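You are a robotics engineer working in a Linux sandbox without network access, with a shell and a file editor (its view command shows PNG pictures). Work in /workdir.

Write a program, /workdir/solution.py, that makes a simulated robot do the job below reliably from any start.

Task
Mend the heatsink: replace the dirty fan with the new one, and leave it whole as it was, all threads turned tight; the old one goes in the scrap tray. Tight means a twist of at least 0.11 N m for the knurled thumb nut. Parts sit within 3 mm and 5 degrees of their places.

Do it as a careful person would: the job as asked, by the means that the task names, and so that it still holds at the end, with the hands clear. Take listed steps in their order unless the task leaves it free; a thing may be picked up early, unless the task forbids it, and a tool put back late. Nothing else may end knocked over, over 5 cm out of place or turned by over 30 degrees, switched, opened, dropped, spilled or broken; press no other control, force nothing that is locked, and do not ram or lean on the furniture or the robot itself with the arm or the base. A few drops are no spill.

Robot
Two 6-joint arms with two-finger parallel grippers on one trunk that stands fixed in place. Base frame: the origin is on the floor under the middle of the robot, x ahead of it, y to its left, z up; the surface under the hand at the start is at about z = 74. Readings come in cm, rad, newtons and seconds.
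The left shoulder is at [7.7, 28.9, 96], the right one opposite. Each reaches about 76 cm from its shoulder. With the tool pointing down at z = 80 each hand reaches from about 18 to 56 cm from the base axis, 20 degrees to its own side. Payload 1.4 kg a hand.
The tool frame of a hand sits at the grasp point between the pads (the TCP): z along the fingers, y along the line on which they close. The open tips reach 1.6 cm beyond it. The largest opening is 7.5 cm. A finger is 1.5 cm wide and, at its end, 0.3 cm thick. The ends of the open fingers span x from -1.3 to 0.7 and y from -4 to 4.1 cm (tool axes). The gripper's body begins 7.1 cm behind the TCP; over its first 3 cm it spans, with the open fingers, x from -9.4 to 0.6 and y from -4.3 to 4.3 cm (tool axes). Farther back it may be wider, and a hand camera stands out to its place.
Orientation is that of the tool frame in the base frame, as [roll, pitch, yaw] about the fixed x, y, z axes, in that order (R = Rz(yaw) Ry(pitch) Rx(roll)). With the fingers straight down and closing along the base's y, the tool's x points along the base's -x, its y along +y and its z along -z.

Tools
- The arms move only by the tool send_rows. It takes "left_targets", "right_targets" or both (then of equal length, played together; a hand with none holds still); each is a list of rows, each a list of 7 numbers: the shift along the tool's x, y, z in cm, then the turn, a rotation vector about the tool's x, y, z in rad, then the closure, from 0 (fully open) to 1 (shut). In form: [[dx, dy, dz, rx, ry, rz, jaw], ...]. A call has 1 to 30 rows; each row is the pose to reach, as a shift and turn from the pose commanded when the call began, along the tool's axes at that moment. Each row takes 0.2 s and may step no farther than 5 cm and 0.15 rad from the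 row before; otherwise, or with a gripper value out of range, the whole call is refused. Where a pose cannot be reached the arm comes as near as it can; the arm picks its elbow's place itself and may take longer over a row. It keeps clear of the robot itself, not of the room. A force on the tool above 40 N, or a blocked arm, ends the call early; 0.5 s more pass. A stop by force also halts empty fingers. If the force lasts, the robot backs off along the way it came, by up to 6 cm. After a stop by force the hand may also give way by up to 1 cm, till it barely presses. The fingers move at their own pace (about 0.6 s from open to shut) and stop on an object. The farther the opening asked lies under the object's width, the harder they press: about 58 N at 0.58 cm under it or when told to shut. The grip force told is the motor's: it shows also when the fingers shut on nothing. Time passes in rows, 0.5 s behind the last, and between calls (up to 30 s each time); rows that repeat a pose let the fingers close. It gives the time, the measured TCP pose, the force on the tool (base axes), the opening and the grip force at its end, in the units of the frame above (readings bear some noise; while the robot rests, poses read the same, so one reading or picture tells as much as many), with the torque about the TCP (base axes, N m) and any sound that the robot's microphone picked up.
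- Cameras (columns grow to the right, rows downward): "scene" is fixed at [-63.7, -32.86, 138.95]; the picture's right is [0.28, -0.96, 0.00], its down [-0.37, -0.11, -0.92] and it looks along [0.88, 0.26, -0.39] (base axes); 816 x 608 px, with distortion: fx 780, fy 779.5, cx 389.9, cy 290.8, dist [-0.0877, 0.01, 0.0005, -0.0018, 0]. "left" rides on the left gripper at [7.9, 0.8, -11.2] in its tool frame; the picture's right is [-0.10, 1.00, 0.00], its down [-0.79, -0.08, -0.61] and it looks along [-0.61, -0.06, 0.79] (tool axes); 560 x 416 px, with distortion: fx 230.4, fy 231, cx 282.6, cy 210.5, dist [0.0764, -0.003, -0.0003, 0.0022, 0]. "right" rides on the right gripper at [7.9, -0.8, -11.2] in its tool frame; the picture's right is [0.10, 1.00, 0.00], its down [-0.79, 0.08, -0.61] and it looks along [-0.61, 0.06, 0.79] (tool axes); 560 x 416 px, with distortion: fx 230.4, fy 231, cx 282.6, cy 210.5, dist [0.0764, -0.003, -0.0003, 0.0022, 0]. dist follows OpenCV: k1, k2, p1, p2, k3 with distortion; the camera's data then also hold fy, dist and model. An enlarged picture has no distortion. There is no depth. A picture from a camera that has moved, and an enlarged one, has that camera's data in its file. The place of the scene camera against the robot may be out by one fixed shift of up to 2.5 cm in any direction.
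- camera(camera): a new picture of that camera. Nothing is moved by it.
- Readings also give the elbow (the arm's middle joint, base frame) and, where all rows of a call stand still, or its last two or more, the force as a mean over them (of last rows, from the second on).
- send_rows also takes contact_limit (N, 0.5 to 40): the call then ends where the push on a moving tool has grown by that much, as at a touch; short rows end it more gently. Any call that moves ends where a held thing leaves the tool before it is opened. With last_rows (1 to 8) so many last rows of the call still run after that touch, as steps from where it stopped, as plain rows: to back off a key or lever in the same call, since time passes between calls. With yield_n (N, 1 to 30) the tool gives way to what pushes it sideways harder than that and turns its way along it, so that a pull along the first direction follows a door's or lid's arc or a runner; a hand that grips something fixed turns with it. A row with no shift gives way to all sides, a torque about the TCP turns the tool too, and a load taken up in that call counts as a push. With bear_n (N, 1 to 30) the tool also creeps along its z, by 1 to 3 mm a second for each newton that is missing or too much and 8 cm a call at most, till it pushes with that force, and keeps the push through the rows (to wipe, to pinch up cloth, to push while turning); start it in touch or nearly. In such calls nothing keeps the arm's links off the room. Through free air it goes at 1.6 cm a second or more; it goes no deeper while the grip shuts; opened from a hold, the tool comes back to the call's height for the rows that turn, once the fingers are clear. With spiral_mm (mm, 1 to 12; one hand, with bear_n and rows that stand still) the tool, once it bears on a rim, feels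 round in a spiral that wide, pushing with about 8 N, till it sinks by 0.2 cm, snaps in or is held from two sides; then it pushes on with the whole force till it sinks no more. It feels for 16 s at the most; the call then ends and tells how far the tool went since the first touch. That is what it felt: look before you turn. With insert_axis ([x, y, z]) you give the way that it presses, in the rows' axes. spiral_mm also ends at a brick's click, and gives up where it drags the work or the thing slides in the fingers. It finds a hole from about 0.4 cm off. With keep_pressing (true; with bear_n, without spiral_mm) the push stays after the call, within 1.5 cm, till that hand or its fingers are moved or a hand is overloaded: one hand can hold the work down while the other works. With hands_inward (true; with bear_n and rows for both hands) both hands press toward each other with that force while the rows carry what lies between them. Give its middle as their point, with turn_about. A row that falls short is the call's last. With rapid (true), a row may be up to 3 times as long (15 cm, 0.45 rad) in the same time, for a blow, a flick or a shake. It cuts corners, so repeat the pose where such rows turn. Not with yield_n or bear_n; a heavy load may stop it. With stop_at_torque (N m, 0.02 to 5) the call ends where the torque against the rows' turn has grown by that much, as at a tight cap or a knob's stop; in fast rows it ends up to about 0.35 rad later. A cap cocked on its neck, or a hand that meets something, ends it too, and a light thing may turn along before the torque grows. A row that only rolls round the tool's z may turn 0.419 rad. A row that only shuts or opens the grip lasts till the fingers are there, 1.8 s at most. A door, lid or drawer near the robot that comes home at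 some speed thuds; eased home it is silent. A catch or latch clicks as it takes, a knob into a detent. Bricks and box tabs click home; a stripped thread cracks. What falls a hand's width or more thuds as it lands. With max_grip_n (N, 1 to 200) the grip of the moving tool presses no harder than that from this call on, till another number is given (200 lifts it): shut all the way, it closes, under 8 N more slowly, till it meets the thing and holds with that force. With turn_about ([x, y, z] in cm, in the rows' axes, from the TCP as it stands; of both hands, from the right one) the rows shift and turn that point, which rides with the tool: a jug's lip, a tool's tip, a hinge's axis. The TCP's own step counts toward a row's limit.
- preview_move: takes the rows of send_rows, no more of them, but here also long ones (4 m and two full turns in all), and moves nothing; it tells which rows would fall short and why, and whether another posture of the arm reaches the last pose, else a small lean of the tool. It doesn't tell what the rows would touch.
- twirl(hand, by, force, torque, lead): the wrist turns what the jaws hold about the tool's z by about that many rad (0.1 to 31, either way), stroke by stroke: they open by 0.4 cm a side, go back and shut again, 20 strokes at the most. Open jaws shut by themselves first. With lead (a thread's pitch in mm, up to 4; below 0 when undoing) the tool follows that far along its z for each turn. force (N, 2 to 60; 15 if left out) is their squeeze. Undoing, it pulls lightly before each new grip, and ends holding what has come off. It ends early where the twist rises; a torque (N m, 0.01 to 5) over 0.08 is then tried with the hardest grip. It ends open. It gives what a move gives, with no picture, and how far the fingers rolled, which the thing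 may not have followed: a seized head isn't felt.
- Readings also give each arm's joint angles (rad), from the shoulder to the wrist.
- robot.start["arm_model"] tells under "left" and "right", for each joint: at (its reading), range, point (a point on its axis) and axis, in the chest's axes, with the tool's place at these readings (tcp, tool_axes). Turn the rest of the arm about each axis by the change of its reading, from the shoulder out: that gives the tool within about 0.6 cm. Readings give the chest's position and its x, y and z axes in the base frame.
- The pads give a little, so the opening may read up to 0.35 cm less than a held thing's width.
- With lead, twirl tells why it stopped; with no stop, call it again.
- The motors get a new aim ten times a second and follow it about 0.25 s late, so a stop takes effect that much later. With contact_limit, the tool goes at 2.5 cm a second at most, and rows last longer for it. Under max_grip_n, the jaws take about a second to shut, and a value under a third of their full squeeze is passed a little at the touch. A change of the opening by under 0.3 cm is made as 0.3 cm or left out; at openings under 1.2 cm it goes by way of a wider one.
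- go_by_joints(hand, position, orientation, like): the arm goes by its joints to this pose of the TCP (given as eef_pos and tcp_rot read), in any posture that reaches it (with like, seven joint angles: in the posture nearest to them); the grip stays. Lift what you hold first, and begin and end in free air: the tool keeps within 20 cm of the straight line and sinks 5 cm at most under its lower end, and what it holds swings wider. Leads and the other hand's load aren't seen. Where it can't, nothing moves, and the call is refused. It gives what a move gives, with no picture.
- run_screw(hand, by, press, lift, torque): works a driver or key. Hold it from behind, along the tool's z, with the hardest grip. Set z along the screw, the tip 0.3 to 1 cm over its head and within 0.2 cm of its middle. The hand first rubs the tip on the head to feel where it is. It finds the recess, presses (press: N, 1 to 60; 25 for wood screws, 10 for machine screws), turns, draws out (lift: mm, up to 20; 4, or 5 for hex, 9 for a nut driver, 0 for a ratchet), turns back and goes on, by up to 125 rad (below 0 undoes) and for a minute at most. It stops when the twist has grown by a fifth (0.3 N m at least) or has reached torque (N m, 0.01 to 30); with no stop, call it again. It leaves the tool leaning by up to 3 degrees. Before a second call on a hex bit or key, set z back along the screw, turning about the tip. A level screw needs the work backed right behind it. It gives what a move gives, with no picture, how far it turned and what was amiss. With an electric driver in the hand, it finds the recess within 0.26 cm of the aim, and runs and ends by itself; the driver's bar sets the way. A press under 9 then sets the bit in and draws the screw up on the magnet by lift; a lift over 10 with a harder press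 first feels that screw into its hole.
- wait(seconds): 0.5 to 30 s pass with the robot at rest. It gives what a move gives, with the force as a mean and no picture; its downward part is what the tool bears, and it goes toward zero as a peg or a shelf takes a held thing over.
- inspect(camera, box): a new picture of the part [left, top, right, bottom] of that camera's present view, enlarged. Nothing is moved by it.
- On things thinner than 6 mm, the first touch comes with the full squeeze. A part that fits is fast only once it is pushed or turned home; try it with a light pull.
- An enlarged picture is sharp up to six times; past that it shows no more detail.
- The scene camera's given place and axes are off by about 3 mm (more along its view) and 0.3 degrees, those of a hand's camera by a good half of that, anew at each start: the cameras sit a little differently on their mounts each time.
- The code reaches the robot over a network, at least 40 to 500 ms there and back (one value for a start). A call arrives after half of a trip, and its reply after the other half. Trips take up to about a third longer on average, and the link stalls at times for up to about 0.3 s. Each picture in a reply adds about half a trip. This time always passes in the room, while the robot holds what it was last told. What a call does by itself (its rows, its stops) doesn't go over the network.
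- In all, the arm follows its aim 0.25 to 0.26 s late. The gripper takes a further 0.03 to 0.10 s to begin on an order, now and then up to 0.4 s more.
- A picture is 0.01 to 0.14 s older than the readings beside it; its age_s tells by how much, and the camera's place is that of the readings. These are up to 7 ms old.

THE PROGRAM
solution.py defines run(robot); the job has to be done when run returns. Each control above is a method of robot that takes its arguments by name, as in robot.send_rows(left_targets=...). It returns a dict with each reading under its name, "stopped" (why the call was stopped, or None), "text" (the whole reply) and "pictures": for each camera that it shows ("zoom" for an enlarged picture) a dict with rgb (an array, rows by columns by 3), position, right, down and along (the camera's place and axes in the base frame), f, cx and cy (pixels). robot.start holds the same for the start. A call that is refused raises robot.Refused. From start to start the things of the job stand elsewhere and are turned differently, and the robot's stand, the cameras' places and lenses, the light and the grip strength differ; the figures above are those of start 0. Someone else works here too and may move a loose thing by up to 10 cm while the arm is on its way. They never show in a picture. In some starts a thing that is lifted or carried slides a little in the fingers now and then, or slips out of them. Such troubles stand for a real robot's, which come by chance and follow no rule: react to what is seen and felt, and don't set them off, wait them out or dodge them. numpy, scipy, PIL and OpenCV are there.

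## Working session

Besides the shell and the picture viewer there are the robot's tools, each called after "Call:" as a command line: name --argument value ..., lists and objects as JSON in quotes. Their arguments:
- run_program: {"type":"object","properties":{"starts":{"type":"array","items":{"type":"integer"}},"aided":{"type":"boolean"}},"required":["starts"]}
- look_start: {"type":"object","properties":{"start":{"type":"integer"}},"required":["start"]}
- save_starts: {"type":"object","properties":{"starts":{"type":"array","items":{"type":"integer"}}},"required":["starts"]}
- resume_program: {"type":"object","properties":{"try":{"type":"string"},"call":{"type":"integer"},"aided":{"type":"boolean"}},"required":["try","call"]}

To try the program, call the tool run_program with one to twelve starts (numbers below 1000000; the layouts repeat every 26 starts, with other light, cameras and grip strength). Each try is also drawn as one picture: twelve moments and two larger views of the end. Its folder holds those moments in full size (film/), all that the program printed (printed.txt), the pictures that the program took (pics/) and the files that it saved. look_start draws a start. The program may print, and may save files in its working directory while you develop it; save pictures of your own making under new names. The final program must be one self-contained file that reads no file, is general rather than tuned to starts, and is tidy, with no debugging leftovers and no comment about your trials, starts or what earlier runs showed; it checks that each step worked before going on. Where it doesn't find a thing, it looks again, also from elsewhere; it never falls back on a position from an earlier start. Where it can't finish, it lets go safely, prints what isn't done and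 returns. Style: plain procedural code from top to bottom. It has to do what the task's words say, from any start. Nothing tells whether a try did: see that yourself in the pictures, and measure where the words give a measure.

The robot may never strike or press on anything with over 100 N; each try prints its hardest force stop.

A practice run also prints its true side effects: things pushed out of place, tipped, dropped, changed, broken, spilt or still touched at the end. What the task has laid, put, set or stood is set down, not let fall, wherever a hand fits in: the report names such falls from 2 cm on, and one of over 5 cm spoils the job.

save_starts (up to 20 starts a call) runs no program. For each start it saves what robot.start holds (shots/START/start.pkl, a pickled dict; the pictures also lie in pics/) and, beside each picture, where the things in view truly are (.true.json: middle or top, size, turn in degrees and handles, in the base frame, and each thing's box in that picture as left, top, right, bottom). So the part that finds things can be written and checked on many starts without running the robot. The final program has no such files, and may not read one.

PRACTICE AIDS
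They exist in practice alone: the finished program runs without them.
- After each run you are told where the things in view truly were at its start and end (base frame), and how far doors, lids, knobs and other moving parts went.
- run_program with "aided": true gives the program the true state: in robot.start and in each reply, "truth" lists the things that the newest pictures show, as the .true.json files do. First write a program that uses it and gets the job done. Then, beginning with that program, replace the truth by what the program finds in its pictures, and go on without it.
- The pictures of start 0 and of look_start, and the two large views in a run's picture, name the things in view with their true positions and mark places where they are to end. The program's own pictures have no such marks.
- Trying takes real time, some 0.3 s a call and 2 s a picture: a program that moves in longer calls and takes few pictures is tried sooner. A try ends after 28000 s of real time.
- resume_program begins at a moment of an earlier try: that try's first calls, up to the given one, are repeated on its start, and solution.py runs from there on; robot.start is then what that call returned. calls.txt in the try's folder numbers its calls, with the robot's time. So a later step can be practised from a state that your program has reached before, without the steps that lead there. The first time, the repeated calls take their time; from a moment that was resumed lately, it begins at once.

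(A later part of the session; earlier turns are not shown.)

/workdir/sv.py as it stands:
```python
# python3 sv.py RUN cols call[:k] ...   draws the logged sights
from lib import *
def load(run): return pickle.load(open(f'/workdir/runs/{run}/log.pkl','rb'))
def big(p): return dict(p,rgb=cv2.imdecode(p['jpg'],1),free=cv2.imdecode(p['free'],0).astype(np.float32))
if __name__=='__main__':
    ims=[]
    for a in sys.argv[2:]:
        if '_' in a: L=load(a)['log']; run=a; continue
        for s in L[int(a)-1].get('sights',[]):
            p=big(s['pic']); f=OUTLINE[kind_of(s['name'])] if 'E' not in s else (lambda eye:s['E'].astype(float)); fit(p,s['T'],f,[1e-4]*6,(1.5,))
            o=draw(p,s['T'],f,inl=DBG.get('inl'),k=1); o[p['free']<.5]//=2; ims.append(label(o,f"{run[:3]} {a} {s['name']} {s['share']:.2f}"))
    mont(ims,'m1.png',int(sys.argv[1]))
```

Call:
run_program --starts '[352,353,354,355,356,357,358,359,360,361]'

```text
start 352: the program ran to its end; ended at 1615 s after 832 calls; force stops 0; side effects: none; picture: runs/069_start352/film.png
truly, at the start (base frame, cm): new fan middle [24.2, -5.7, 75.2], turned -159.0 degrees; dust filter middle [45.3, 5.7, 82.6], turned -135.0 degrees; wire guard middle [45.3, 5.7, 83.4], turned -135.0 degrees; knurled thumb nut middle [45.3, 9.2, 84.1], turned -135.0 degrees; knurled thumb nut middle [45.3, 2.1, 84.1], turned -135.0 degrees; dirty fan middle [45.3, 5.7, 81.0], turned -135.0 degrees; cool scrap top [56.9, 20.2, 74.4], turned -135.0 degrees; brown parts box lid flap middle [27.6, -17.0, 74.1], turned to 0.0 degrees (shut 90.0, open 0.0); copper heatsink middle [45.3, 5.7, 78.9], turned -135.0 degrees; ribbed parts rest middle [40.7, -12.4, 74.6], turned -135.0 degrees; brown parts box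 left lid wing middle [13.7, -15.8, 74.1], turned to 0.0 degrees (shut 90.0, open 0.0); brown parts box lid middle [21.0, -23.5, 74.1], turned to 0.0 degrees (shut 90.0, open 0.0); brown parts box right lid wing middle [28.8, -30.8, 74.1], turned to 0.0 degrees (shut 90.0, open 0.0); scrap tray middle [56.9, 20.2, 75.7], turned -135.0 degrees; brown parts box back wall middle [14.2, -30.4, 74.1], turned to -0.0 degrees (shut 90.0, open 0.0); brown parts box right back ear middle [22.4, -38.7, 74.1], turned to 0.0 degrees (shut 90.0, open 0.0)
truly, at the end (base frame, cm): new fan middle [45.3, 5.8, 81.0], turned -135.0 degrees; dust filter middle [45.3, 5.7, 82.6], turned -135.0 degrees; wire guard middle [45.2, 5.8, 83.4], turned -134.0 degrees; knurled thumb nut middle [45.2, 9.2, 84.1], turned -150.0 degrees; knurled thumb nut middle [45.3, 2.2, 84.1], turned -162.0 degrees; dirty fan middle [56.9, 20.2, 75.6], turned -135.0 degrees; cool scrap top [56.9, 20.2, 74.4], turned -135.0 degrees; brown parts box right back ear middle [22.4, -38.7, 74.1], turned to 0.0 degrees (shut 90.0, open 0.0); brown parts box right lid wing middle [28.8, -30.8, 74.1], turned to 0.0 degrees (shut 90.0, open 0.0); leaflet middle [30.7, -61.1, 87.3], turned -135.0 degrees; brown parts box back wall middle [14.2, -30.4, 74.1], turned to -0.0 degrees (shut 90.0, open 0.0); brown parts box right side middle [15.2, -45.9, 74.1], turned to 0.0 degrees (shut 90.0, open 0.0); brown parts box lid middle [21.0, -23.5, 74.1], turned to 0.0 degrees (shut 90.0, open 0.0); brown parts box middle [7.0, -37.6, 74.1], turned -45.0 degrees; brown parts box lid flap middle [27.6, -17.0, 74.1], turned to 0.0 degrees (shut 90.0, open 0.0); brown parts box left lid wing middle [13.7, -15.8, 74.1], turned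 to 0.0 degrees (shut 90.0, open 0.0)
truly, parts that move: brown parts box lid flap turns from 90 (shut) to 0 (open) degrees: 0 at the start, 0 to 0 on the way, 0 at the end; brown parts box left lid wing turns from 90 (shut) to 0 (open) degrees: 0 at the start, 0 to 0 on the way, 0 at the end; brown parts box lid turns from 90 (shut) to 0 (open) degrees: 0 at the start, 0 to 0 on the way, 0 at the end; brown parts box right lid wing turns from 90 (shut) to 0 (open) degrees: 0 at the start, 0 to 0 on the way, 0 at the end; brown parts box back wall turns from 90 (shut) to 0 (open) degrees: -0 at the start, -0 to -0 on the way, -0 at the end; brown parts box right back ear turns from 90 (shut) to 0 (open) degrees: 0 at the start, 0 to 0 on the way, 0 at the end; brown parts box right side turns from 90 (shut) to 0 (open) degrees: 0 at the start, 0 to 0 on the way, 0 at the end
Trying again: the filter does not go onto the studs

start 353: the program ran to its end; ended at 1561 s after 703 calls; force stops 0; side effects: none; picture: runs/069_start353/film.png
truly, at the start (base frame, cm): new fan middle [27.5, -21.1, 75.2], turned -49.0 degrees; dust filter middle [45.3, -15.5, 82.6], turned -135.0 degrees; wire guard middle [45.3, -15.5, 83.4], turned -135.0 degrees; knurled thumb nut middle [45.3, -12.0, 84.1], turned -135.0 degrees; knurled thumb nut middle [45.3, -19.1, 84.1], turned -135.0 degrees; dirty fan middle [45.3, -15.5, 81.0], turned -135.0 degrees; cool scrap top [56.9, -1.0, 74.4], turned -135.0 degrees; brown parts box lid flap middle [27.6, -38.2, 74.1], turned to 0.0 degrees (shut 90.0, open 0.0); ribbed parts rest middle [40.7, -33.6, 74.6], turned -135.0 degrees; copper heatsink middle [45.3, -15.5, 78.9], turned -135.0 degrees; brown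 parts box left lid wing middle [13.7, -37.0, 74.1], turned to 0.0 degrees (shut 90.0, open 0.0); brown parts box lid middle [21.1, -44.7, 74.1], turned to 0.0 degrees (shut 90.0, open 0.0); brown parts box right lid wing middle [28.8, -52.0, 74.1], turned to 0.0 degrees (shut 90.0, open 0.0); scrap tray middle [56.9, -1.0, 75.7], turned -135.0 degrees; brown parts box back wall middle [14.2, -51.6, 74.1], turned to -0.0 degrees (shut 90.0, open 0.0); brown parts box right back ear middle [22.4, -59.9, 74.1], turned to 0.0 degrees (shut 90.0, open 0.0)
truly, at the end (base frame, cm): new fan middle [45.3, -15.5, 81.0], turned -135.0 degrees; dust filter middle [45.3, -15.5, 82.6], turned -135.0 degrees; wire guard middle [45.3, -15.5, 83.4], turned -135.0 degrees; knurled thumb nut middle [45.3, -12.0, 84.1], turned -161.0 degrees; knurled thumb nut middle [45.3, -19.1, 84.1], turned -169.0 degrees; dirty fan middle [56.8, -1.2, 75.6], turned -135.0 degrees; cool scrap top [56.9, -1.0, 74.4], turned -135.0 degrees; brown parts box lid flap middle [27.6, -38.2, 74.1], turned to 0.0 degrees (shut 90.0, open 0.0); brown parts box lid middle [21.1, -44.7, 74.1], turned to 0.0 degrees (shut 90.0, open 0.0); brown parts box left lid wing middle [13.7, -37.0, 74.1], turned to 0.0 degrees (shut 90.0, open 0.0); ribbed parts rest middle [40.7, -33.6, 74.6], turned -135.0 degrees; brown parts box right lid wing middle [28.8, -52.0, 74.1], turned to 0.0 degrees (shut 90.0, open 0.0); brown parts box back wall middle [14.2, -51.6, 74.1], turned to -0.0 degrees (shut 90.0, open 0.0); door middle [44.0, 65.2, 99.9], turned to 0.0 degrees (shut 0.0, open 100.0); brown parts box right back ear middle [22.4, -59.9, 74.1], turned to 0.0 degrees (shut 90.0, open 0.0); door lever middle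 [64.4, 44.8, 102.1], turned to -0.0 degrees (shut 0.0, open 40.0)
truly, parts that move: brown parts box lid flap turns from 90 (shut) to 0 (open) degrees: 0 at the start, 0 to 0 on the way, 0 at the end; brown parts box left lid wing turns from 90 (shut) to 0 (open) degrees: 0 at the start, 0 to 0 on the way, 0 at the end; brown parts box lid turns from 90 (shut) to 0 (open) degrees: 0 at the start, 0 to 0 on the way, 0 at the end; brown parts box right lid wing turns from 90 (shut) to 0 (open) degrees: 0 at the start, 0 to 0 on the way, 0 at the end; brown parts box back wall turns from 90 (shut) to 0 (open) degrees: -0 at the start, -0 to -0 on the way, -0 at the end; brown parts box right back ear turns from 90 (shut) to 0 (open) degrees: 0 at the start, 0 to 0 on the way, 0 at the end; door turns from 0 (shut) to 100 (open) degrees: 0 at the start, 0 to 0 on the way, 0 at the end; door lever turns from 0 (shut) to 40 (open) degrees: -0 at the start, -0 to -0 on the way, -0 at the end

start 354: the program ran to its end; ended at 1644 s after 742 calls; force stops 0; side effects: none; picture: runs/069_start354/film.png
truly, at the start (base frame, cm): new fan middle [20.7, -7.3, 75.2], turned -130.0 degrees; dust filter middle [38.2, -1.4, 82.6], turned -135.0 degrees; wire guard middle [38.2, -1.4, 83.4], turned -135.0 degrees; knurled thumb nut middle [38.2, 2.1, 84.1], turned -135.0 degrees; knurled thumb nut middle [38.2, -4.9, 84.1], turned -135.0 degrees; dirty fan middle [38.2, -1.4, 81.0], turned -135.0 degrees; cool scrap top [49.8, 13.1, 74.4], turned -135.0 degrees; ribbed parts rest middle [33.6, -19.4, 74.6], turned -135.0 degrees; copper heatsink middle [38.2, -1.4, 78.9], turned -135.0 degrees; brown parts box lid flap middle [20.5, -24.0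, 74.1], turned to 0.0 degrees (shut 90.0, open 0.0); scrap tray middle [49.8, 13.1, 75.7], turned -135.0 degrees; brown parts box lid middle [14.0, -30.6, 74.1], turned to 0.0 degrees (shut 90.0, open 0.0); brown parts box right lid wing middle [21.7, -37.9, 74.1], turned to 0.0 degrees (shut 90.0, open 0.0); leaflet middle [69.8, -18.5, 87.3], turned -125.0 degrees
truly, at the end (base frame, cm): new fan middle [38.2, -1.5, 81.0], turned -135.0 degrees; dust filter middle [38.2, -1.5, 82.6], turned -135.0 degrees; wire guard middle [38.2, -1.4, 83.4], turned -135.0 degrees; knurled thumb nut middle [38.2, 2.1, 84.1], turned 46.0 degrees; knurled thumb nut middle [38.2, -5.0, 84.1], turned -132.0 degrees; dirty fan middle [49.6, 13.3, 75.6], turned -135.0 degrees; cool scrap top [49.8, 13.1, 74.4], turned -135.0 degrees; brown parts box right lid wing middle [21.7, -37.9, 74.1], turned to 0.0 degrees (shut 90.0, open 0.0); brown parts box lid flap middle [20.5, -24.0, 74.1], turned to 0.0 degrees (shut 90.0, open 0.0); brown parts box lid middle [14.0, -30.6, 74.1], turned to 0.0 degrees (shut 90.0, open 0.0); brown parts box right back ear middle [15.4, -45.7, 74.1], turned to 0.0 degrees (shut 90.0, open 0.0); ribbed parts rest middle [33.6, -19.4, 74.6], turned -135.0 degrees; door lever middle [57.3, 58.9, 102.1], turned to -0.0 degrees (shut 0.0, open 40.0); leaflet middle [23.6, -68.1, 87.3], turned -135.0 degrees; brown parts box right side middle [8.2, -53.0, 74.1], turned to 0.0 degrees (shut 90.0, open 0.0); scrap tray middle [49.8, 13.1, 75.7], turned -135.0 degrees
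truly, parts that move: brown parts box lid flap turns from 90 (shut) to 0 (open) degrees: 0 at the start, 0 to 0 on the way, 0 at the end; brown parts box lid turns from 90 (shut) to 0 (open) degrees: 0 at the start, 0 to 0 on the way, 0 at the end; brown parts box right lid wing turns from 90 (shut) to 0 (open) degrees: 0 at the start, 0 to 0 on the way, 0 at the end; brown parts box right back ear turns from 90 (shut) to 0 (open) degrees: 0 at the start, 0 to 0 on the way, 0 at the end; door lever turns from 0 (shut) to 40 (open) degrees: -0 at the start, -0 to -0 on the way, -0 at the end; door turns from 0 (shut) to 100 (open) degrees: 0 at the start, 0 to 0 on the way, 0 at the end; brown parts box back wall turns from 90 (shut) to 0 (open) degrees: -0 at the start, -0 to -0 on the way, -0 at the end; brown parts box left lid wing turns from 90 (shut) to 0 (open) degrees: 0 at the start, 0 to 0 on the way, 0 at the end
Trying again: the fingers did not close well on the filter
Trying again: stopped in row 19 (right hand): the held thing left the tool; the commanded pose is now the measured one

start 355: the program ran to its end; ended at 1758 s after 940 calls; force stops 0; side effects: none; picture: runs/069_start355/film.png
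truly, at the start (base frame, cm): new fan middle [27.9, -5.2, 75.2], turned -51.0 degrees; dust filter middle [45.3, -1.4, 82.6], turned -135.0 degrees; wire guard middle [45.3, -1.4, 83.4], turned -135.0 degrees; knurled thumb nut middle [45.3, 2.1, 84.1], turned -135.0 degrees; knurled thumb nut middle [45.3, -4.9, 84.1], turned -135.0 degrees; dirty fan middle [45.3, -1.4, 81.0], turned -135.0 degrees; cool scrap top [56.9, 13.1, 74.4], turned -135.0 degrees; brown parts box lid flap middle [27.6, -24.0, 74.1], turned to 0.0 degrees (shut 90.0, open 0.0); ribbed parts rest middle [40.7, -19.4, 74.6], turned -135.0 degrees; copper heatsink middle [45.3, -1.4, 78.9], turned -135.0 degrees; brown parts box left lid wing middle [13.7, -22.8, 74.1], turned to 0.0 degrees (shut 90.0, open 0.0); brown parts box lid middle [21.0, -30.6, 74.1], turned to 0.0 degrees (shut 90.0, open 0.0); brown parts box right lid wing middle [28.8, -37.9, 74.1], turned to 0.0 degrees (shut 90.0, open 0.0); brown parts box right back ear middle [22.4, -45.7, 74.1], turned to 0.0 degrees (shut 90.0, open 0.0); scrap tray middle [56.9, 13.1, 75.7], turned -135.0 degrees
truly, at the end (base frame, cm): new fan middle [45.2, -1.4, 81.0], turned -135.0 degrees; dust filter middle [45.3, -1.3, 82.6], turned -134.0 degrees; wire guard middle [45.3, -1.3, 83.4], turned -134.0 degrees; knurled thumb nut middle [45.2, 2.2, 84.1], turned 115.0 degrees; knurled thumb nut middle [45.3, -4.9, 84.1], turned 139.0 degrees; dirty fan middle [57.2, 12.9, 75.6], turned -135.0 degrees; cool scrap top [56.9, 13.1, 74.4], turned -135.0 degrees; brown parts box right lid wing middle [28.8, -37.9, 74.1], turned to 0.0 degrees (shut 90.0, open 0.0); brown parts box lid middle [21.0, -30.6, 74.1], turned to 0.0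 degrees (shut 90.0, open 0.0); brown parts box right back ear middle [22.4, -45.7, 74.1], turned to 0.0 degrees (shut 90.0, open 0.0); brown parts box lid flap middle [27.6, -24.0, 74.1], turned to 0.0 degrees (shut 90.0, open 0.0); brown parts box back wall middle [14.2, -37.4, 74.1], turned to -0.0 degrees (shut 90.0, open 0.0); brown parts box left lid wing middle [13.7, -22.8, 74.1], turned to 0.0 degrees (shut 90.0, open 0.0); brown parts box right side middle [15.2, -53.0, 74.1], turned to 0.0 degrees (shut 90.0, open 0.0); ribbed parts rest middle [40.7, -19.4, 74.6], turned -135.0 degrees; leaflet middle [30.7, -68.1, 87.3], turned -135.0 degrees
truly, parts that move: brown parts box lid flap turns from 90 (shut) to 0 (open) degrees: 0 at the start, 0 to 0 on the way, 0 at the end; brown parts box left lid wing turns from 90 (shut) to 0 (open) degrees: 0 at the start, 0 to 0 on the way, 0 at the end; brown parts box lid turns from 90 (shut) to 0 (open) degrees: 0 at the start, 0 to 0 on the way, 0 at the end; brown parts box right lid wing turns from 90 (shut) to 0 (open) degrees: 0 at the start, 0 to 0 on the way, 0 at the end; brown parts box right back ear turns from 90 (shut) to 0 (open) degrees: 0 at the start, 0 to 0 on the way, 0 at the end; brown parts box back wall turns from 90 (shut) to 0 (open) degrees: -0 at the start, -0 to -0 on the way, -0 at the end; brown parts box right side turns from 90 (shut) to 0 (open) degrees: 0 at the start, 0 to 0 on the way, 0 at the end; door lever turns from 0 (shut) to 40 (open) degrees: -0 at the start, -0 to -0 on the way, -0 at the end
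Trying again: the fingers did not close well on the guard
Trying again: the fingers did not close well on the guard
Trying again: the fingers did not close well on the guard
Trying again: stopped in row 1 (right hand): the held thing left the tool; the commanded pose is now the measured one
Trying again: the fingers did not close well on the filter
Trying again: stopped in row 23 (right hand): the held thing left the tool; the commanded pose is now the measured one
Trying again: stopped in row 17 (left hand): the held thing left the tool; the commanded pose is now the measured one

start 356: the program ran to its end; ended at 1455 s after 740 calls; force stops 0; side effects: none; picture: runs/069_start356/film.png
truly, at the start (base frame, cm): new fan middle [21.6, -22.0, 75.2], turned 116.0 degrees; dust filter middle [41.7, -12.0, 82.6], turned -135.0 degrees; wire guard middle [41.7, -12.0, 83.4], turned -135.0 degrees; knurled thumb nut middle [41.7, -8.5, 84.1], turned -135.0 degrees; knurled thumb nut middle [41.7, -15.5, 84.1], turned -135.0 degrees; dirty fan middle [41.7, -12.0, 81.0], turned -135.0 degrees; cool scrap top [53.4, 2.5, 74.4], turned -135.0 degrees; ribbed parts rest middle [37.1, -30.0, 74.6], turned -135.0 degrees; brown parts box lid flap middle [24.1, -34.6, 74.1], turned to 0.0 degrees (shut 90.0, open 0.0); copper heatsink middle [41.7, -12.0, 78.9], turned -135.0 degrees; brown parts box lid middle [17.5, -41.2, 74.1], turned to 0.0 degrees (shut 90.0, open 0.0); brown parts box left lid wing middle [10.2, -33.4, 74.1], turned to 0.0 degrees (shut 90.0, open 0.0); brown parts box right lid wing middle [25.3, -48.5, 74.1], turned to 0.0 degrees (shut 90.0, open 0.0); scrap tray middle [53.4, 2.5, 75.7], turned -135.0 degrees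; leaflet middle [66.5, -17.1, 87.3], turned -131.0 degrees
truly, at the end (base frame, cm): new fan middle [41.8, -12.0, 81.0], turned -135.0 degrees; dust filter middle [41.8, -12.0, 82.6], turned -135.0 degrees; wire guard middle [41.8, -12.0, 83.4], turned -135.0 degrees; knurled thumb nut middle [41.7, -8.5, 84.1], turned 162.0 degrees; knurled thumb nut middle [41.7, -15.6, 84.1], turned 152.0 degrees; dirty fan middle [53.3, 2.4, 75.6], turned -135.0 degrees; cool scrap top [53.4, 2.5, 74.4], turned -135.0 degrees; brown parts box lid flap middle [24.1, -34.6, 74.1], turned to 0.0 degrees (shut 90.0, open 0.0); ribbed parts rest middle [37.1, -30.0, 74.6], turned -135.0 degrees; brown parts box lid middle [17.5, -41.2, 74.1], turned to 0.0 degrees (shut 90.0, open 0.0); brown parts box right lid wing middle [25.3, -48.5, 74.1], turned to 0.0 degrees (shut 90.0, open 0.0); brown parts box left lid wing middle [10.2, -33.4, 74.1], turned to 0.0 degrees (shut 90.0, open 0.0); door middle [40.4, 68.7, 99.9], turned to 0.0 degrees (shut 0.0, open 100.0); brown parts box back wall middle [10.7, -48.0, 74.1], turned to -0.0 degrees (shut 90.0, open 0.0); brown parts box right back ear middle [18.9, -56.3, 74.1], turned to 0.0 degrees (shut 90.0, open 0.0); door lever middle [60.8, 48.3, 102.1], turned to -0.0 degrees (shut 0.0, open 40.0)
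truly, parts that move: brown parts box lid flap turns from 90 (shut) to 0 (open) degrees: 0 at the start, 0 to 0 on the way, 0 at the end; brown parts box lid turns from 90 (shut) to 0 (open) degrees: 0 at the start, 0 to 0 on the way, 0 at the end; brown parts box left lid wing turns from 90 (shut) to 0 (open) degrees: 0 at the start, 0 to 0 on the way, 0 at the end; brown parts box right lid wing turns from 90 (shut) to 0 (open) degrees: 0 at the start, 0 to 0 on the way, 0 at the end; brown parts box back wall turns from 90 (shut) to 0 (open) degrees: -0 at the start, -0 to -0 on the way, -0 at the end; brown parts box right back ear turns from 90 (shut) to 0 (open) degrees: 0 at the start, 0 to 0 on the way, 0 at the end; door turns from 0 (shut) to 100 (open) degrees: 0 at the start, 0 to 0 on the way, 0 at the end; door lever turns from 0 (shut) to 40 (open) degrees: -0 at the start, -0 to -0 on the way, -0 at the end

start 357: the program ran to its end; ended at 1849 s after 1080 calls; force stops 0; side effects: none; picture: runs/069_start357/film.png
truly, at the start (base frame, cm): new fan middle [27.3, -12.2, 75.2], turned 137.0 degrees; dust filter middle [45.3, -1.4, 82.6], turned -135.0 degrees; wire guard middle [45.3, -1.4, 83.4], turned -135.0 degrees; knurled thumb nut middle [45.3, 2.1, 84.1], turned -135.0 degrees; knurled thumb nut middle [45.3, -4.9, 84.1], turned -135.0 degrees; dirty fan middle [45.3, -1.4, 81.0], turned -135.0 degrees; cool scrap top [56.9, 13.1, 74.4], turned -135.0 degrees; brown parts box lid flap middle [27.6, -24.0, 74.1], turned to 0.0 degrees (shut 90.0, open 0.0); ribbed parts rest middle [40.7, -19.4, 74.6], turned -135.0 degrees; copper heatsink middle [45.3, -1.4, 78.9], turned -135.0 degrees; brown parts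 box left lid wing middle [13.7, -22.8, 74.1], turned to 0.0 degrees (shut 90.0, open 0.0); brown parts box lid middle [21.0, -30.6, 74.1], turned to 0.0 degrees (shut 90.0, open 0.0); brown parts box right lid wing middle [28.8, -37.9, 74.1], turned to 0.0 degrees (shut 90.0, open 0.0); brown parts box back wall middle [14.2, -37.4, 74.1], turned to -0.0 degrees (shut 90.0, open 0.0); scrap tray middle [56.9, 13.1, 75.7], turned -135.0 degrees; leaflet middle [62.4, -32.9, 87.3], turned -140.0 degrees
truly, at the end (base frame, cm): new fan middle [45.3, -1.4, 81.0], turned -135.0 degrees; dust filter middle [45.2, -1.4, 82.6], turned -135.0 degrees; wire guard middle [45.2, -1.3, 83.4], turned -135.0 degrees; knurled thumb nut middle [45.2, 2.1, 84.1], turned -170.0 degrees; knurled thumb nut middle [45.2, -4.9, 84.1], turned -92.0 degrees; dirty fan middle [57.0, 13.0, 75.6], turned -135.0 degrees; cool scrap top [56.9, 13.1, 74.4], turned -135.0 degrees; brown parts box right lid wing middle [28.8, -37.9, 74.1], turned to 0.0 degrees (shut 90.0, open 0.0); brown parts box lid middle [21.0, -30.6, 74.1], turned to 0.0 degrees (shut 90.0, open 0.0); brown parts box right back ear middle [22.4, -45.7, 74.1], turned to 0.0 degrees (shut 90.0, open 0.0); brown parts box back wall middle [14.2, -37.4, 74.1], turned to -0.0 degrees (shut 90.0, open 0.0); brown parts box lid flap middle [27.6, -24.0, 74.1], turned to 0.0 degrees (shut 90.0, open 0.0); brown parts box right side middle [15.2, -53.0, 74.1], turned to 0.0 degrees (shut 90.0, open 0.0); brown parts box left lid wing middle [13.7, -22.8, 74.1], turned to 0.0 degrees (shut 90.0, open 0.0); brown parts box middle [7.0, -44.7, 74.1], turned -45.0 degrees; ribbed parts rest middle [40.7, -19.4, 74.6], turned -135.0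 degrees
truly, parts that move: brown parts box lid flap turns from 90 (shut) to 0 (open) degrees: 0 at the start, 0 to 0 on the way, 0 at the end; brown parts box left lid wing turns from 90 (shut) to 0 (open) degrees: 0 at the start, 0 to 0 on the way, 0 at the end; brown parts box lid turns from 90 (shut) to 0 (open) degrees: 0 at the start, 0 to 0 on the way, 0 at the end; brown parts box right lid wing turns from 90 (shut) to 0 (open) degrees: 0 at the start, 0 to 0 on the way, 0 at the end; brown parts box back wall turns from 90 (shut) to 0 (open) degrees: -0 at the start, -0 to -0 on the way, -0 at the end; brown parts box right back ear turns from 90 (shut) to 0 (open) degrees: 0 at the start, 0 to 0 on the way, 0 at the end; brown parts box right side turns from 90 (shut) to 0 (open) degrees: 0 at the start, 0 to 0 on the way, 0 at the end
Trying again: the fingers did not close well on the guard
Trying again: the fingers did not close well on the guard
Trying again: the fingers did not close well on the filter

start 358: the program ran to its end; ended at 831 s after 395 calls; force stops 0; side effects: none; picture: runs/069_start358/film.png
truly, at the start (base frame, cm): new fan middle [27.8, -17.3, 75.2], turned -138.0 degrees; dust filter middle [45.3, -8.5, 82.6], turned -135.0 degrees; wire guard middle [45.3, -8.5, 83.4], turned -135.0 degrees; knurled thumb nut middle [45.3, -4.9, 84.1], turned -135.0 degrees; knurled thumb nut middle [45.3, -12.0, 84.1], turned -135.0 degrees; dirty fan middle [45.3, -8.5, 81.0], turned -135.0 degrees; cool scrap top [56.9, 6.0, 74.4], turned -135.0 degrees; brown parts box lid flap middle [27.6, -31.1, 74.1], turned to 0.0 degrees (shut 90.0, open 0.0); ribbed parts rest middle [40.7, -26.5, 74.6], turned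 -135.0 degrees; copper heatsink middle [45.3, -8.5, 78.9], turned -135.0 degrees; brown parts box lid middle [21.0, -37.6, 74.1], turned to 0.0 degrees (shut 90.0, open 0.0); brown parts box left lid wing middle [13.7, -29.9, 74.1], turned to 0.0 degrees (shut 90.0, open 0.0); brown parts box right lid wing middle [28.8, -44.9, 74.1], turned to 0.0 degrees (shut 90.0, open 0.0); brown parts box back wall middle [14.2, -44.5, 74.1], turned to -0.0 degrees (shut 90.0, open 0.0); scrap tray middle [56.9, 6.0, 75.7], turned -135.0 degrees; brown parts box right back ear middle [22.4, -52.8, 74.1], turned to 0.0 degrees (shut 90.0, open 0.0)
truly, at the end (base frame, cm): new fan middle [27.8, -17.3, 75.2], turned -138.0 degrees; dust filter middle [43.6, -29.3, 75.5], turned -45.0 degrees; wire guard middle [37.7, -23.6, 75.4], turned -135.0 degrees; knurled thumb nut middle [37.1, -1.0, 75.0], turned 152.0 degrees; knurled thumb nut middle [32.8, -5.6, 75.0], turned -164.0 degrees; dirty fan middle [57.1, 5.5, 75.6], turned -132.0 degrees; cool scrap top [56.9, 6.0, 74.4], turned -135.0 degrees; brown parts box lid flap middle [27.6, -31.1, 74.1], turned to 0.0 degrees (shut 90.0, open 0.0); brown parts box lid middle [21.0, -37.6, 74.1], turned to 0.0 degrees (shut 90.0, open 0.0); brown parts box right lid wing middle [28.8, -44.9, 74.1], turned to 0.0 degrees (shut 90.0, open 0.0); ribbed parts rest middle [40.7, -26.5, 74.6], turned -135.0 degrees; brown parts box left lid wing middle [13.7, -29.9, 74.1], turned to 0.0 degrees (shut 90.0, open 0.0); brown parts box back wall middle [14.2, -44.5, 74.1], turned to -0.0 degrees (shut 90.0, open 0.0); brown parts box right back ear middle [22.4, -52.8, 74.1], turned to 0.0 degrees (shut 90.0, open 0.0); brown parts box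 middle [7.0, -51.7, 74.1], turned -45.0 degrees; brown parts box right side middle [15.2, -60.0, 74.1], turned to 0.0 degrees (shut 90.0, open 0.0)
truly, parts that move: brown parts box lid flap turns from 90 (shut) to 0 (open) degrees: 0 at the start, 0 to 0 on the way, 0 at the end; brown parts box lid turns from 90 (shut) to 0 (open) degrees: 0 at the start, 0 to 0 on the way, 0 at the end; brown parts box left lid wing turns from 90 (shut) to 0 (open) degrees: 0 at the start, 0 to 0 on the way, 0 at the end; brown parts box right lid wing turns from 90 (shut) to 0 (open) degrees: 0 at the start, 0 to 0 on the way, 0 at the end; brown parts box back wall turns from 90 (shut) to 0 (open) degrees: -0 at the start, -0 to -0 on the way, -0 at the end; brown parts box right back ear turns from 90 (shut) to 0 (open) degrees: 0 at the start, 0 to 0 on the way, 0 at the end; door turns from 0 (shut) to 100 (open) degrees: 0 at the start, 0 to 0 on the way, 0 at the end; brown parts box right side turns from 90 (shut) to 0 (open) degrees: 0 at the start, 0 to 0 on the way, 0 at the end
Trying again: the fingers did not close well on the filter
Trying again: the heatsink is not where it was
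Trying again: the dirty fan is not where it was
Trying again: no arm can take the dirty fan there
Trying again: no arm can take the dirty fan there
Trying again: no arm can take the dirty fan there
Trying again: no arm can take the dirty fan there
Trying again: no arm can take the dirty fan there
Trying again: no arm can take the dirty fan there
Trying again: no arm can take the dirty fan there
Giving up: no arm can take the dirty fan there. Not done: scrap the dirty fan, mount the new fan, mount the filter, mount the guard, tighten the first nut, tighten the second nut.

start 359: the program ran to its end; ended at 1598 s after 790 calls; force stops 0; side effects: none; picture: runs/069_start359/film.png
truly, at the start (base frame, cm): new fan middle [23.2, -7.6, 75.2], turned 139.0 degrees; dust filter middle [38.2, -1.4, 82.6], turned -135.0 degrees; wire guard middle [38.2, -1.4, 83.4], turned -135.0 degrees; knurled thumb nut middle [38.2, 2.1, 84.1], turned -135.0 degrees; knurled thumb nut middle [38.2, -4.9, 84.1], turned -135.0 degrees; dirty fan middle [38.2, -1.4, 81.0], turned -135.0 degrees; cool scrap top [49.9, 13.1, 74.4], turned -135.0 degrees; copper heatsink middle [38.2, -1.4, 78.9], turned -135.0 degrees; ribbed parts rest middle [33.6, -19.4, 74.6], turned -135.0 degrees; brown parts box lid flap middle [20.5, -24.0, 74.1], turned to 0.0 degrees (shut 90.0, open 0.0); scrap tray middle [49.9, 13.1, 75.7], turned -135.0 degrees; leaflet middle [61.2, -21.0, 87.3], turned -135.0 degrees; brown parts box lid middle [14.0, -30.6, 74.1], turned to 0.0 degrees (shut 90.0, open 0.0); brown parts box right lid wing middle [21.7, -37.9, 74.1], turned to 0.0 degrees (shut 90.0, open 0.0)
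truly, at the end (base frame, cm): new fan middle [38.3, -1.4, 81.0], turned -135.0 degrees; dust filter middle [38.3, -1.4, 82.6], turned -135.0 degrees; wire guard middle [38.2, -1.4, 83.4], turned -135.0 degrees; knurled thumb nut middle [38.2, 2.1, 84.1], turned -176.0 degrees; knurled thumb nut middle [38.2, -5.0, 84.1], turned 178.0 degrees; dirty fan middle [49.9, 13.2, 75.6], turned -135.0 degrees; cool scrap top [49.9, 13.1, 74.4], turned -135.0 degrees; brown parts box right lid wing middle [21.7, -37.9, 74.1], turned to 0.0 degrees (shut 90.0, open 0.0); brown parts box lid flap middle [20.5, -24.0, 74.1], turned to 0.0 degrees (shut 90.0, open 0.0); brown parts box lid middle [14.0, -30.6, 74.1], turned to 0.0 degrees (shut 90.0, open 0.0); ribbed parts rest middle [33.6, -19.4, 74.6], turned -135.0 degrees; door lever middle [57.3, 58.9, 102.1], turned to -0.0 degrees (shut 0.0, open 40.0); leaflet middle [23.6, -68.1, 87.3], turned -135.0 degrees; brown parts box right side middle [8.2, -53.0, 74.1], turned to 0.0 degrees (shut 90.0, open 0.0); leaflet middle [61.2, -21.0, 87.3], turned -135.0 degrees; brown parts box middle [-0.1, -44.7, 74.1], turned -45.0 degrees
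truly, parts that move: brown parts box lid flap turns from 90 (shut) to 0 (open) degrees: 0 at the start, 0 to 0 on the way, 0 at the end; brown parts box lid turns from 90 (shut) to 0 (open) degrees: 0 at the start, 0 to 0 on the way, 0 at the end; brown parts box right lid wing turns from 90 (shut) to 0 (open) degrees: 0 at the start, 0 to 0 on the way, 0 at the end; brown parts box right side turns from 90 (shut) to 0 (open) degrees: 0 at the start, 0 to 0 on the way, 0 at the end; brown parts box right back ear turns from 90 (shut) to 0 (open) degrees: 0 at the start, 0 to 0 on the way, 0 at the end; door lever turns from 0 (shut) to 40 (open) degrees: -0 at the start, -0 to -0 on the way, -0 at the end; door turns from 0 (shut) to 100 (open) degrees: 0 at the start, 0 to 0 on the way, 0 at the end; brown parts box back wall turns from 90 (shut) to 0 (open) degrees: -0 at the start, -0 to -0 on the way, -0 at the end
Trying again: the second nut has not taken the thread

start 360: the program ran to its end; ended at 1507 s after 759 calls; force stops 0; side effects: none; picture: runs/069_start360/film.png
truly, at the start (base frame, cm): new fan middle [25.2, -4.7, 75.2], turned 52.0 degrees; dust filter middle [45.3, 5.7, 82.6], turned -135.0 degrees; wire guard middle [45.3, 5.7, 83.4], turned -135.0 degrees; knurled thumb nut middle [45.3, 9.2, 84.1], turned -135.0 degrees; knurled thumb nut middle [45.3, 2.1, 84.1], turned -135.0 degrees; dirty fan middle [45.3, 5.7, 81.0], turned -135.0 degrees; cool scrap top [56.9, 20.2, 74.4], turned -135.0 degrees; brown parts box lid flap middle [27.6, -17.0, 74.1], turned to 0.0 degrees (shut 90.0, open 0.0); ribbed parts rest middle [40.7, -12.4, 74.6], turned -135.0 degrees; brown parts box left lid wing middle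 [13.7, -15.8, 74.1], turned to 0.0 degrees (shut 90.0, open 0.0); brown parts box lid middle [21.0, -23.5, 74.1], turned to 0.0 degrees (shut 90.0, open 0.0); copper heatsink middle [45.3, 5.7, 78.9], turned -135.0 degrees; scrap tray middle [56.9, 20.2, 75.7], turned -135.0 degrees; brown parts box right lid wing middle [28.8, -30.8, 74.1], turned to 0.0 degrees (shut 90.0, open 0.0); brown parts box back wall middle [14.2, -30.4, 74.1], turned to -0.0 degrees (shut 90.0, open 0.0); brown parts box right back ear middle [22.4, -38.7, 74.1], turned to 0.0 degrees (shut 90.0, open 0.0)
truly, at the end (base frame, cm): new fan middle [45.2, 5.6, 81.0], turned -135.0 degrees; dust filter middle [45.2, 5.6, 82.6], turned -135.0 degrees; wire guard middle [45.2, 5.7, 83.4], turned -135.0 degrees; knurled thumb nut middle [45.2, 9.2, 84.1], turned -167.0 degrees; knurled thumb nut middle [45.3, 2.1, 84.1], turned 110.0 degrees; dirty fan middle [56.8, 20.2, 75.6], turned -135.0 degrees; cool scrap top [56.9, 20.2, 74.4], turned -135.0 degrees; brown parts box right back ear middle [22.4, -38.7, 74.1], turned to 0.0 degrees (shut 90.0, open 0.0); brown parts box right lid wing middle [28.8, -30.8, 74.1], turned to 0.0 degrees (shut 90.0, open 0.0); leaflet middle [30.7, -61.1, 87.3], turned -135.0 degrees; brown parts box back wall middle [14.2, -30.4, 74.1], turned to -0.0 degrees (shut 90.0, open 0.0); brown parts box right side middle [15.2, -45.9, 74.1], turned to 0.0 degrees (shut 90.0, open 0.0); brown parts box lid middle [21.0, -23.5, 74.1], turned to 0.0 degrees (shut 90.0, open 0.0); brown parts box lid flap middle [27.6, -17.0, 74.1], turned to 0.0 degrees (shut 90.0, open 0.0); brown parts box middle [7.0, -37.6, 74.1], turned -45.0 degrees; brown parts box left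 lid wing middle [13.7, -15.8, 74.1], turned to 0.0 degrees (shut 90.0, open 0.0)
truly, parts that move: brown parts box lid flap turns from 90 (shut) to 0 (open) degrees: 0 at the start, 0 to 0 on the way, 0 at the end; brown parts box left lid wing turns from 90 (shut) to 0 (open) degrees: 0 at the start, 0 to 0 on the way, 0 at the end; brown parts box lid turns from 90 (shut) to 0 (open) degrees: 0 at the start, 0 to 0 on the way, 0 at the end; brown parts box right lid wing turns from 90 (shut) to 0 (open) degrees: 0 at the start, 0 to 0 on the way, 0 at the end; brown parts box back wall turns from 90 (shut) to 0 (open) degrees: -0 at the start, -0 to -0 on the way, -0 at the end; brown parts box right back ear turns from 90 (shut) to 0 (open) degrees: 0 at the start, 0 to 0 on the way, 0 at the end; brown parts box right side turns from 90 (shut) to 0 (open) degrees: 0 at the start, 0 to 0 on the way, 0 at the end; brown parts box left back ear turns from 90 (shut) to 0 (open) degrees: 0 at the start, 0 to 0 on the way, 0 at the end
Trying again: the fingers did not close well on the filter

start 361: the program ran to its end; ended at 623 s after 307 calls; force stops 0; side effects: none; picture: runs/069_start361/film.png
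truly, at the start (base frame, cm): new fan middle [29.1, -18.4, 75.2], turned -141.0 degrees; dust filter middle [45.3, -15.6, 82.6], turned -135.0 degrees; wire guard middle [45.3, -15.6, 83.4], turned -135.0 degrees; knurled thumb nut middle [45.3, -12.0, 84.1], turned -135.0 degrees; knurled thumb nut middle [45.3, -19.1, 84.1], turned -135.0 degrees; dirty fan middle [45.3, -15.6, 81.0], turned -135.0 degrees; cool scrap top [56.9, -1.1, 74.4], turned -135.0 degrees; brown parts box lid flap middle [27.6, -38.2, 74.1], turned to 0.0 degrees (shut 90.0, open 0.0); ribbed parts rest middle [40.7, -33.6, 74.6], turned -135.0 degrees; copper heatsink middle [45.3, -15.6, 78.9], turned -135.0 degrees; brown parts box lid middle [21.0, -44.7, 74.1], turned to 0.0 degrees (shut 90.0, open 0.0); brown parts box right lid wing middle [28.8, -52.0, 74.1], turned to 0.0 degrees (shut 90.0, open 0.0); brown parts box left back ear middle [5.9, -43.3, 74.1], turned to 0.0 degrees (shut 90.0, open 0.0); brown parts box back wall middle [14.2, -51.6, 74.1], turned to -0.0 degrees (shut 90.0, open 0.0); scrap tray middle [56.9, -1.1, 75.7], turned -135.0 degrees; brown parts box right back ear middle [22.4, -59.9, 74.1], turned to 0.0 degrees (shut 90.0, open 0.0)
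truly, at the end (base frame, cm): new fan middle [29.1, -18.4, 75.2], turned -141.0 degrees; dust filter middle [43.7, -36.3, 75.5], turned 135.0 degrees; wire guard middle [37.9, -30.6, 75.4], turned 135.0 degrees; knurled thumb nut middle [40.9, -5.0, 75.0], turned -166.0 degrees; knurled thumb nut middle [37.4, -9.8, 75.0], turned -165.0 degrees; dirty fan middle [45.2, -15.5, 81.0], turned -135.0 degrees; cool scrap top [56.9, -1.1, 74.4], turned -135.0 degrees; brown parts box lid flap middle [27.6, -38.2, 74.1], turned to 0.0 degrees (shut 90.0, open 0.0); brown parts box lid middle [21.0, -44.7, 74.1], turned to 0.0 degrees (shut 90.0, open 0.0); ribbed parts rest middle [40.7, -33.6, 74.6], turned -135.0 degrees; brown parts box left lid wing middle [13.7, -37.0, 74.1], turned to 0.0 degrees (shut 90.0, open 0.0); brown parts box right lid wing middle [28.8, -52.0, 74.1], turned to 0.0 degrees (shut 90.0, open 0.0); door middle [44.0, 65.2, 99.9], turned to 0.0 degrees (shut 0.0, open 100.0); brown parts box back wall middle [14.2, -51.6, 74.1], turned to -0.0 degrees (shut 90.0, open 0.0); brown parts box right back ear middle [22.4, -59.9, 74.1], turned to 0.0 degrees (shut 90.0, open 0.0); door lever middle [64.4, 44.8, 102.1], turned to -0.0 degrees (shut 0.0, open 40.0)
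truly, parts that move: brown parts box lid flap turns from 90 (shut) to 0 (open) degrees: 0 at the start, 0 to 0 on the way, 0 at the end; brown parts box lid turns from 90 (shut) to 0 (open) degrees: 0 at the start, 0 to 0 on the way, 0 at the end; brown parts box right lid wing turns from 90 (shut) to 0 (open) degrees: 0 at the start, 0 to 0 on the way, 0 at the end; brown parts box left back ear turns from 90 (shut) to 0 (open) degrees: 0 at the start, 0 to 0 on the way, 0 at the end; brown parts box back wall turns from 90 (shut) to 0 (open) degrees: -0 at the start, -0 to -0 on the way, -0 at the end; brown parts box right back ear turns from 90 (shut) to 0 (open) degrees: 0 at the start, 0 to 0 on the way, 0 at the end; brown parts box left lid wing turns from 90 (shut) to 0 (open) degrees: 0 at the start, 0 to 0 on the way, 0 at the end; door turns from 0 (shut) to 100 (open) degrees: 0 at the start, 0 to 0 on the way, 0 at the end
Trying again: the heatsink is not where it was
Trying again: the heatsink is not where it was
Trying again: the heatsink is not where it was
Trying again: the heatsink is not where it was
Trying again: the heatsink is not where it was
Trying again: the heatsink is not where it was
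Trying again: the heatsink is not where it was
Trying again: the heatsink is not where it was
Trying again: the heatsink is not where it was
Giving up: the heatsink is not where it was. Not done: scrap the dirty fan, mount the new fan, mount the filter, mount the guard, tighten the first nut, tighten the second nut.
```

```bash
cd /workdir && ls runs/069_start358 runs/069_start361 && grep -n "not where it was" src/*.py && wc -l src/*.py && cat mk.sh rs.py ed.py
```

```text
runs/069_start358:
calls.txt
film
film.png
pics
printed.txt
solution.py

runs/069_start361:
calls.txt
film
film.png
pics
printed.txt
solution.py
src/e_look.py:95:        raise RuntimeError('the heatsink is not where it was')
src/e_look.py:148:        raise RuntimeError('the %s is not where it was' % name)
  107 src/a_geo.py
  167 src/b_models.py
  185 src/c_vision.py
  363 src/d_arm.py
  251 src/e_look.py
  497 src/f_parts.py
  200 src/g_nuts.py
   76 src/h_job.py
   63 src/z_dev.py
 1909 total
cat src/[a-h]_*.py src/z_dev.py > solution.py; python3 -c "import solution"
# python3 rs.py RUN ck [call [code]] : builds solution.py that resumes with that checkpoint's state (call must be a picture or wait)
import sys,pickle,zlib,base64,os,numpy as np
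os.system('sh mk.sh')
from sv import *
S.update(pickle.load(open(f'runs/{sys.argv[1]}/ck{sys.argv[2]}.pkl','rb')))
n=sys.argv[3] if len(sys.argv)>3 else sys.argv[2]
if n!=sys.argv[2]:
    L=load(sys.argv[1])['log']
    for l in L[int(sys.argv[2]):int(n)]:
        note(l['r'])
        for h in HANDS:
            if h+'_targets' in l['kw']: S[h]['width']=7.5*(1-l['kw'][h+'_targets'][-1][6])
    for h in HANDS: S[h]['command']=L[int(n)-1]['cmd'][h]
for h in HANDS: S[h].setdefault('way_back',[])
S['shelf']=SHELF_FRONT+where(S['right'])[0,3]-S['right']['read'][0,3]
if 'clutter' not in S: chart_clutter()
if len(sys.argv)>4: exec(sys.argv[4])
for h in ('left','right'): S[h]['lens']=dict(S[h]['lens'],rgb=np.zeros_like(S[h]['lens']['rgb']))
open('solution.py','a').write('RESUME=(%r,%s)\n'%(base64.b64encode(zlib.compress(pickle.dumps(dict(S)))).decode(),n))
def sub(f,a,b):
    f='/workdir/src/'+[n for n in __import__('os').listdir('/workdir/src') if n.startswith(f)][0]
    s=open(f).read(); assert s.count(a)==1,(f,a,s.count(a)); open(f,'w').write(s.replace(a,b))
```

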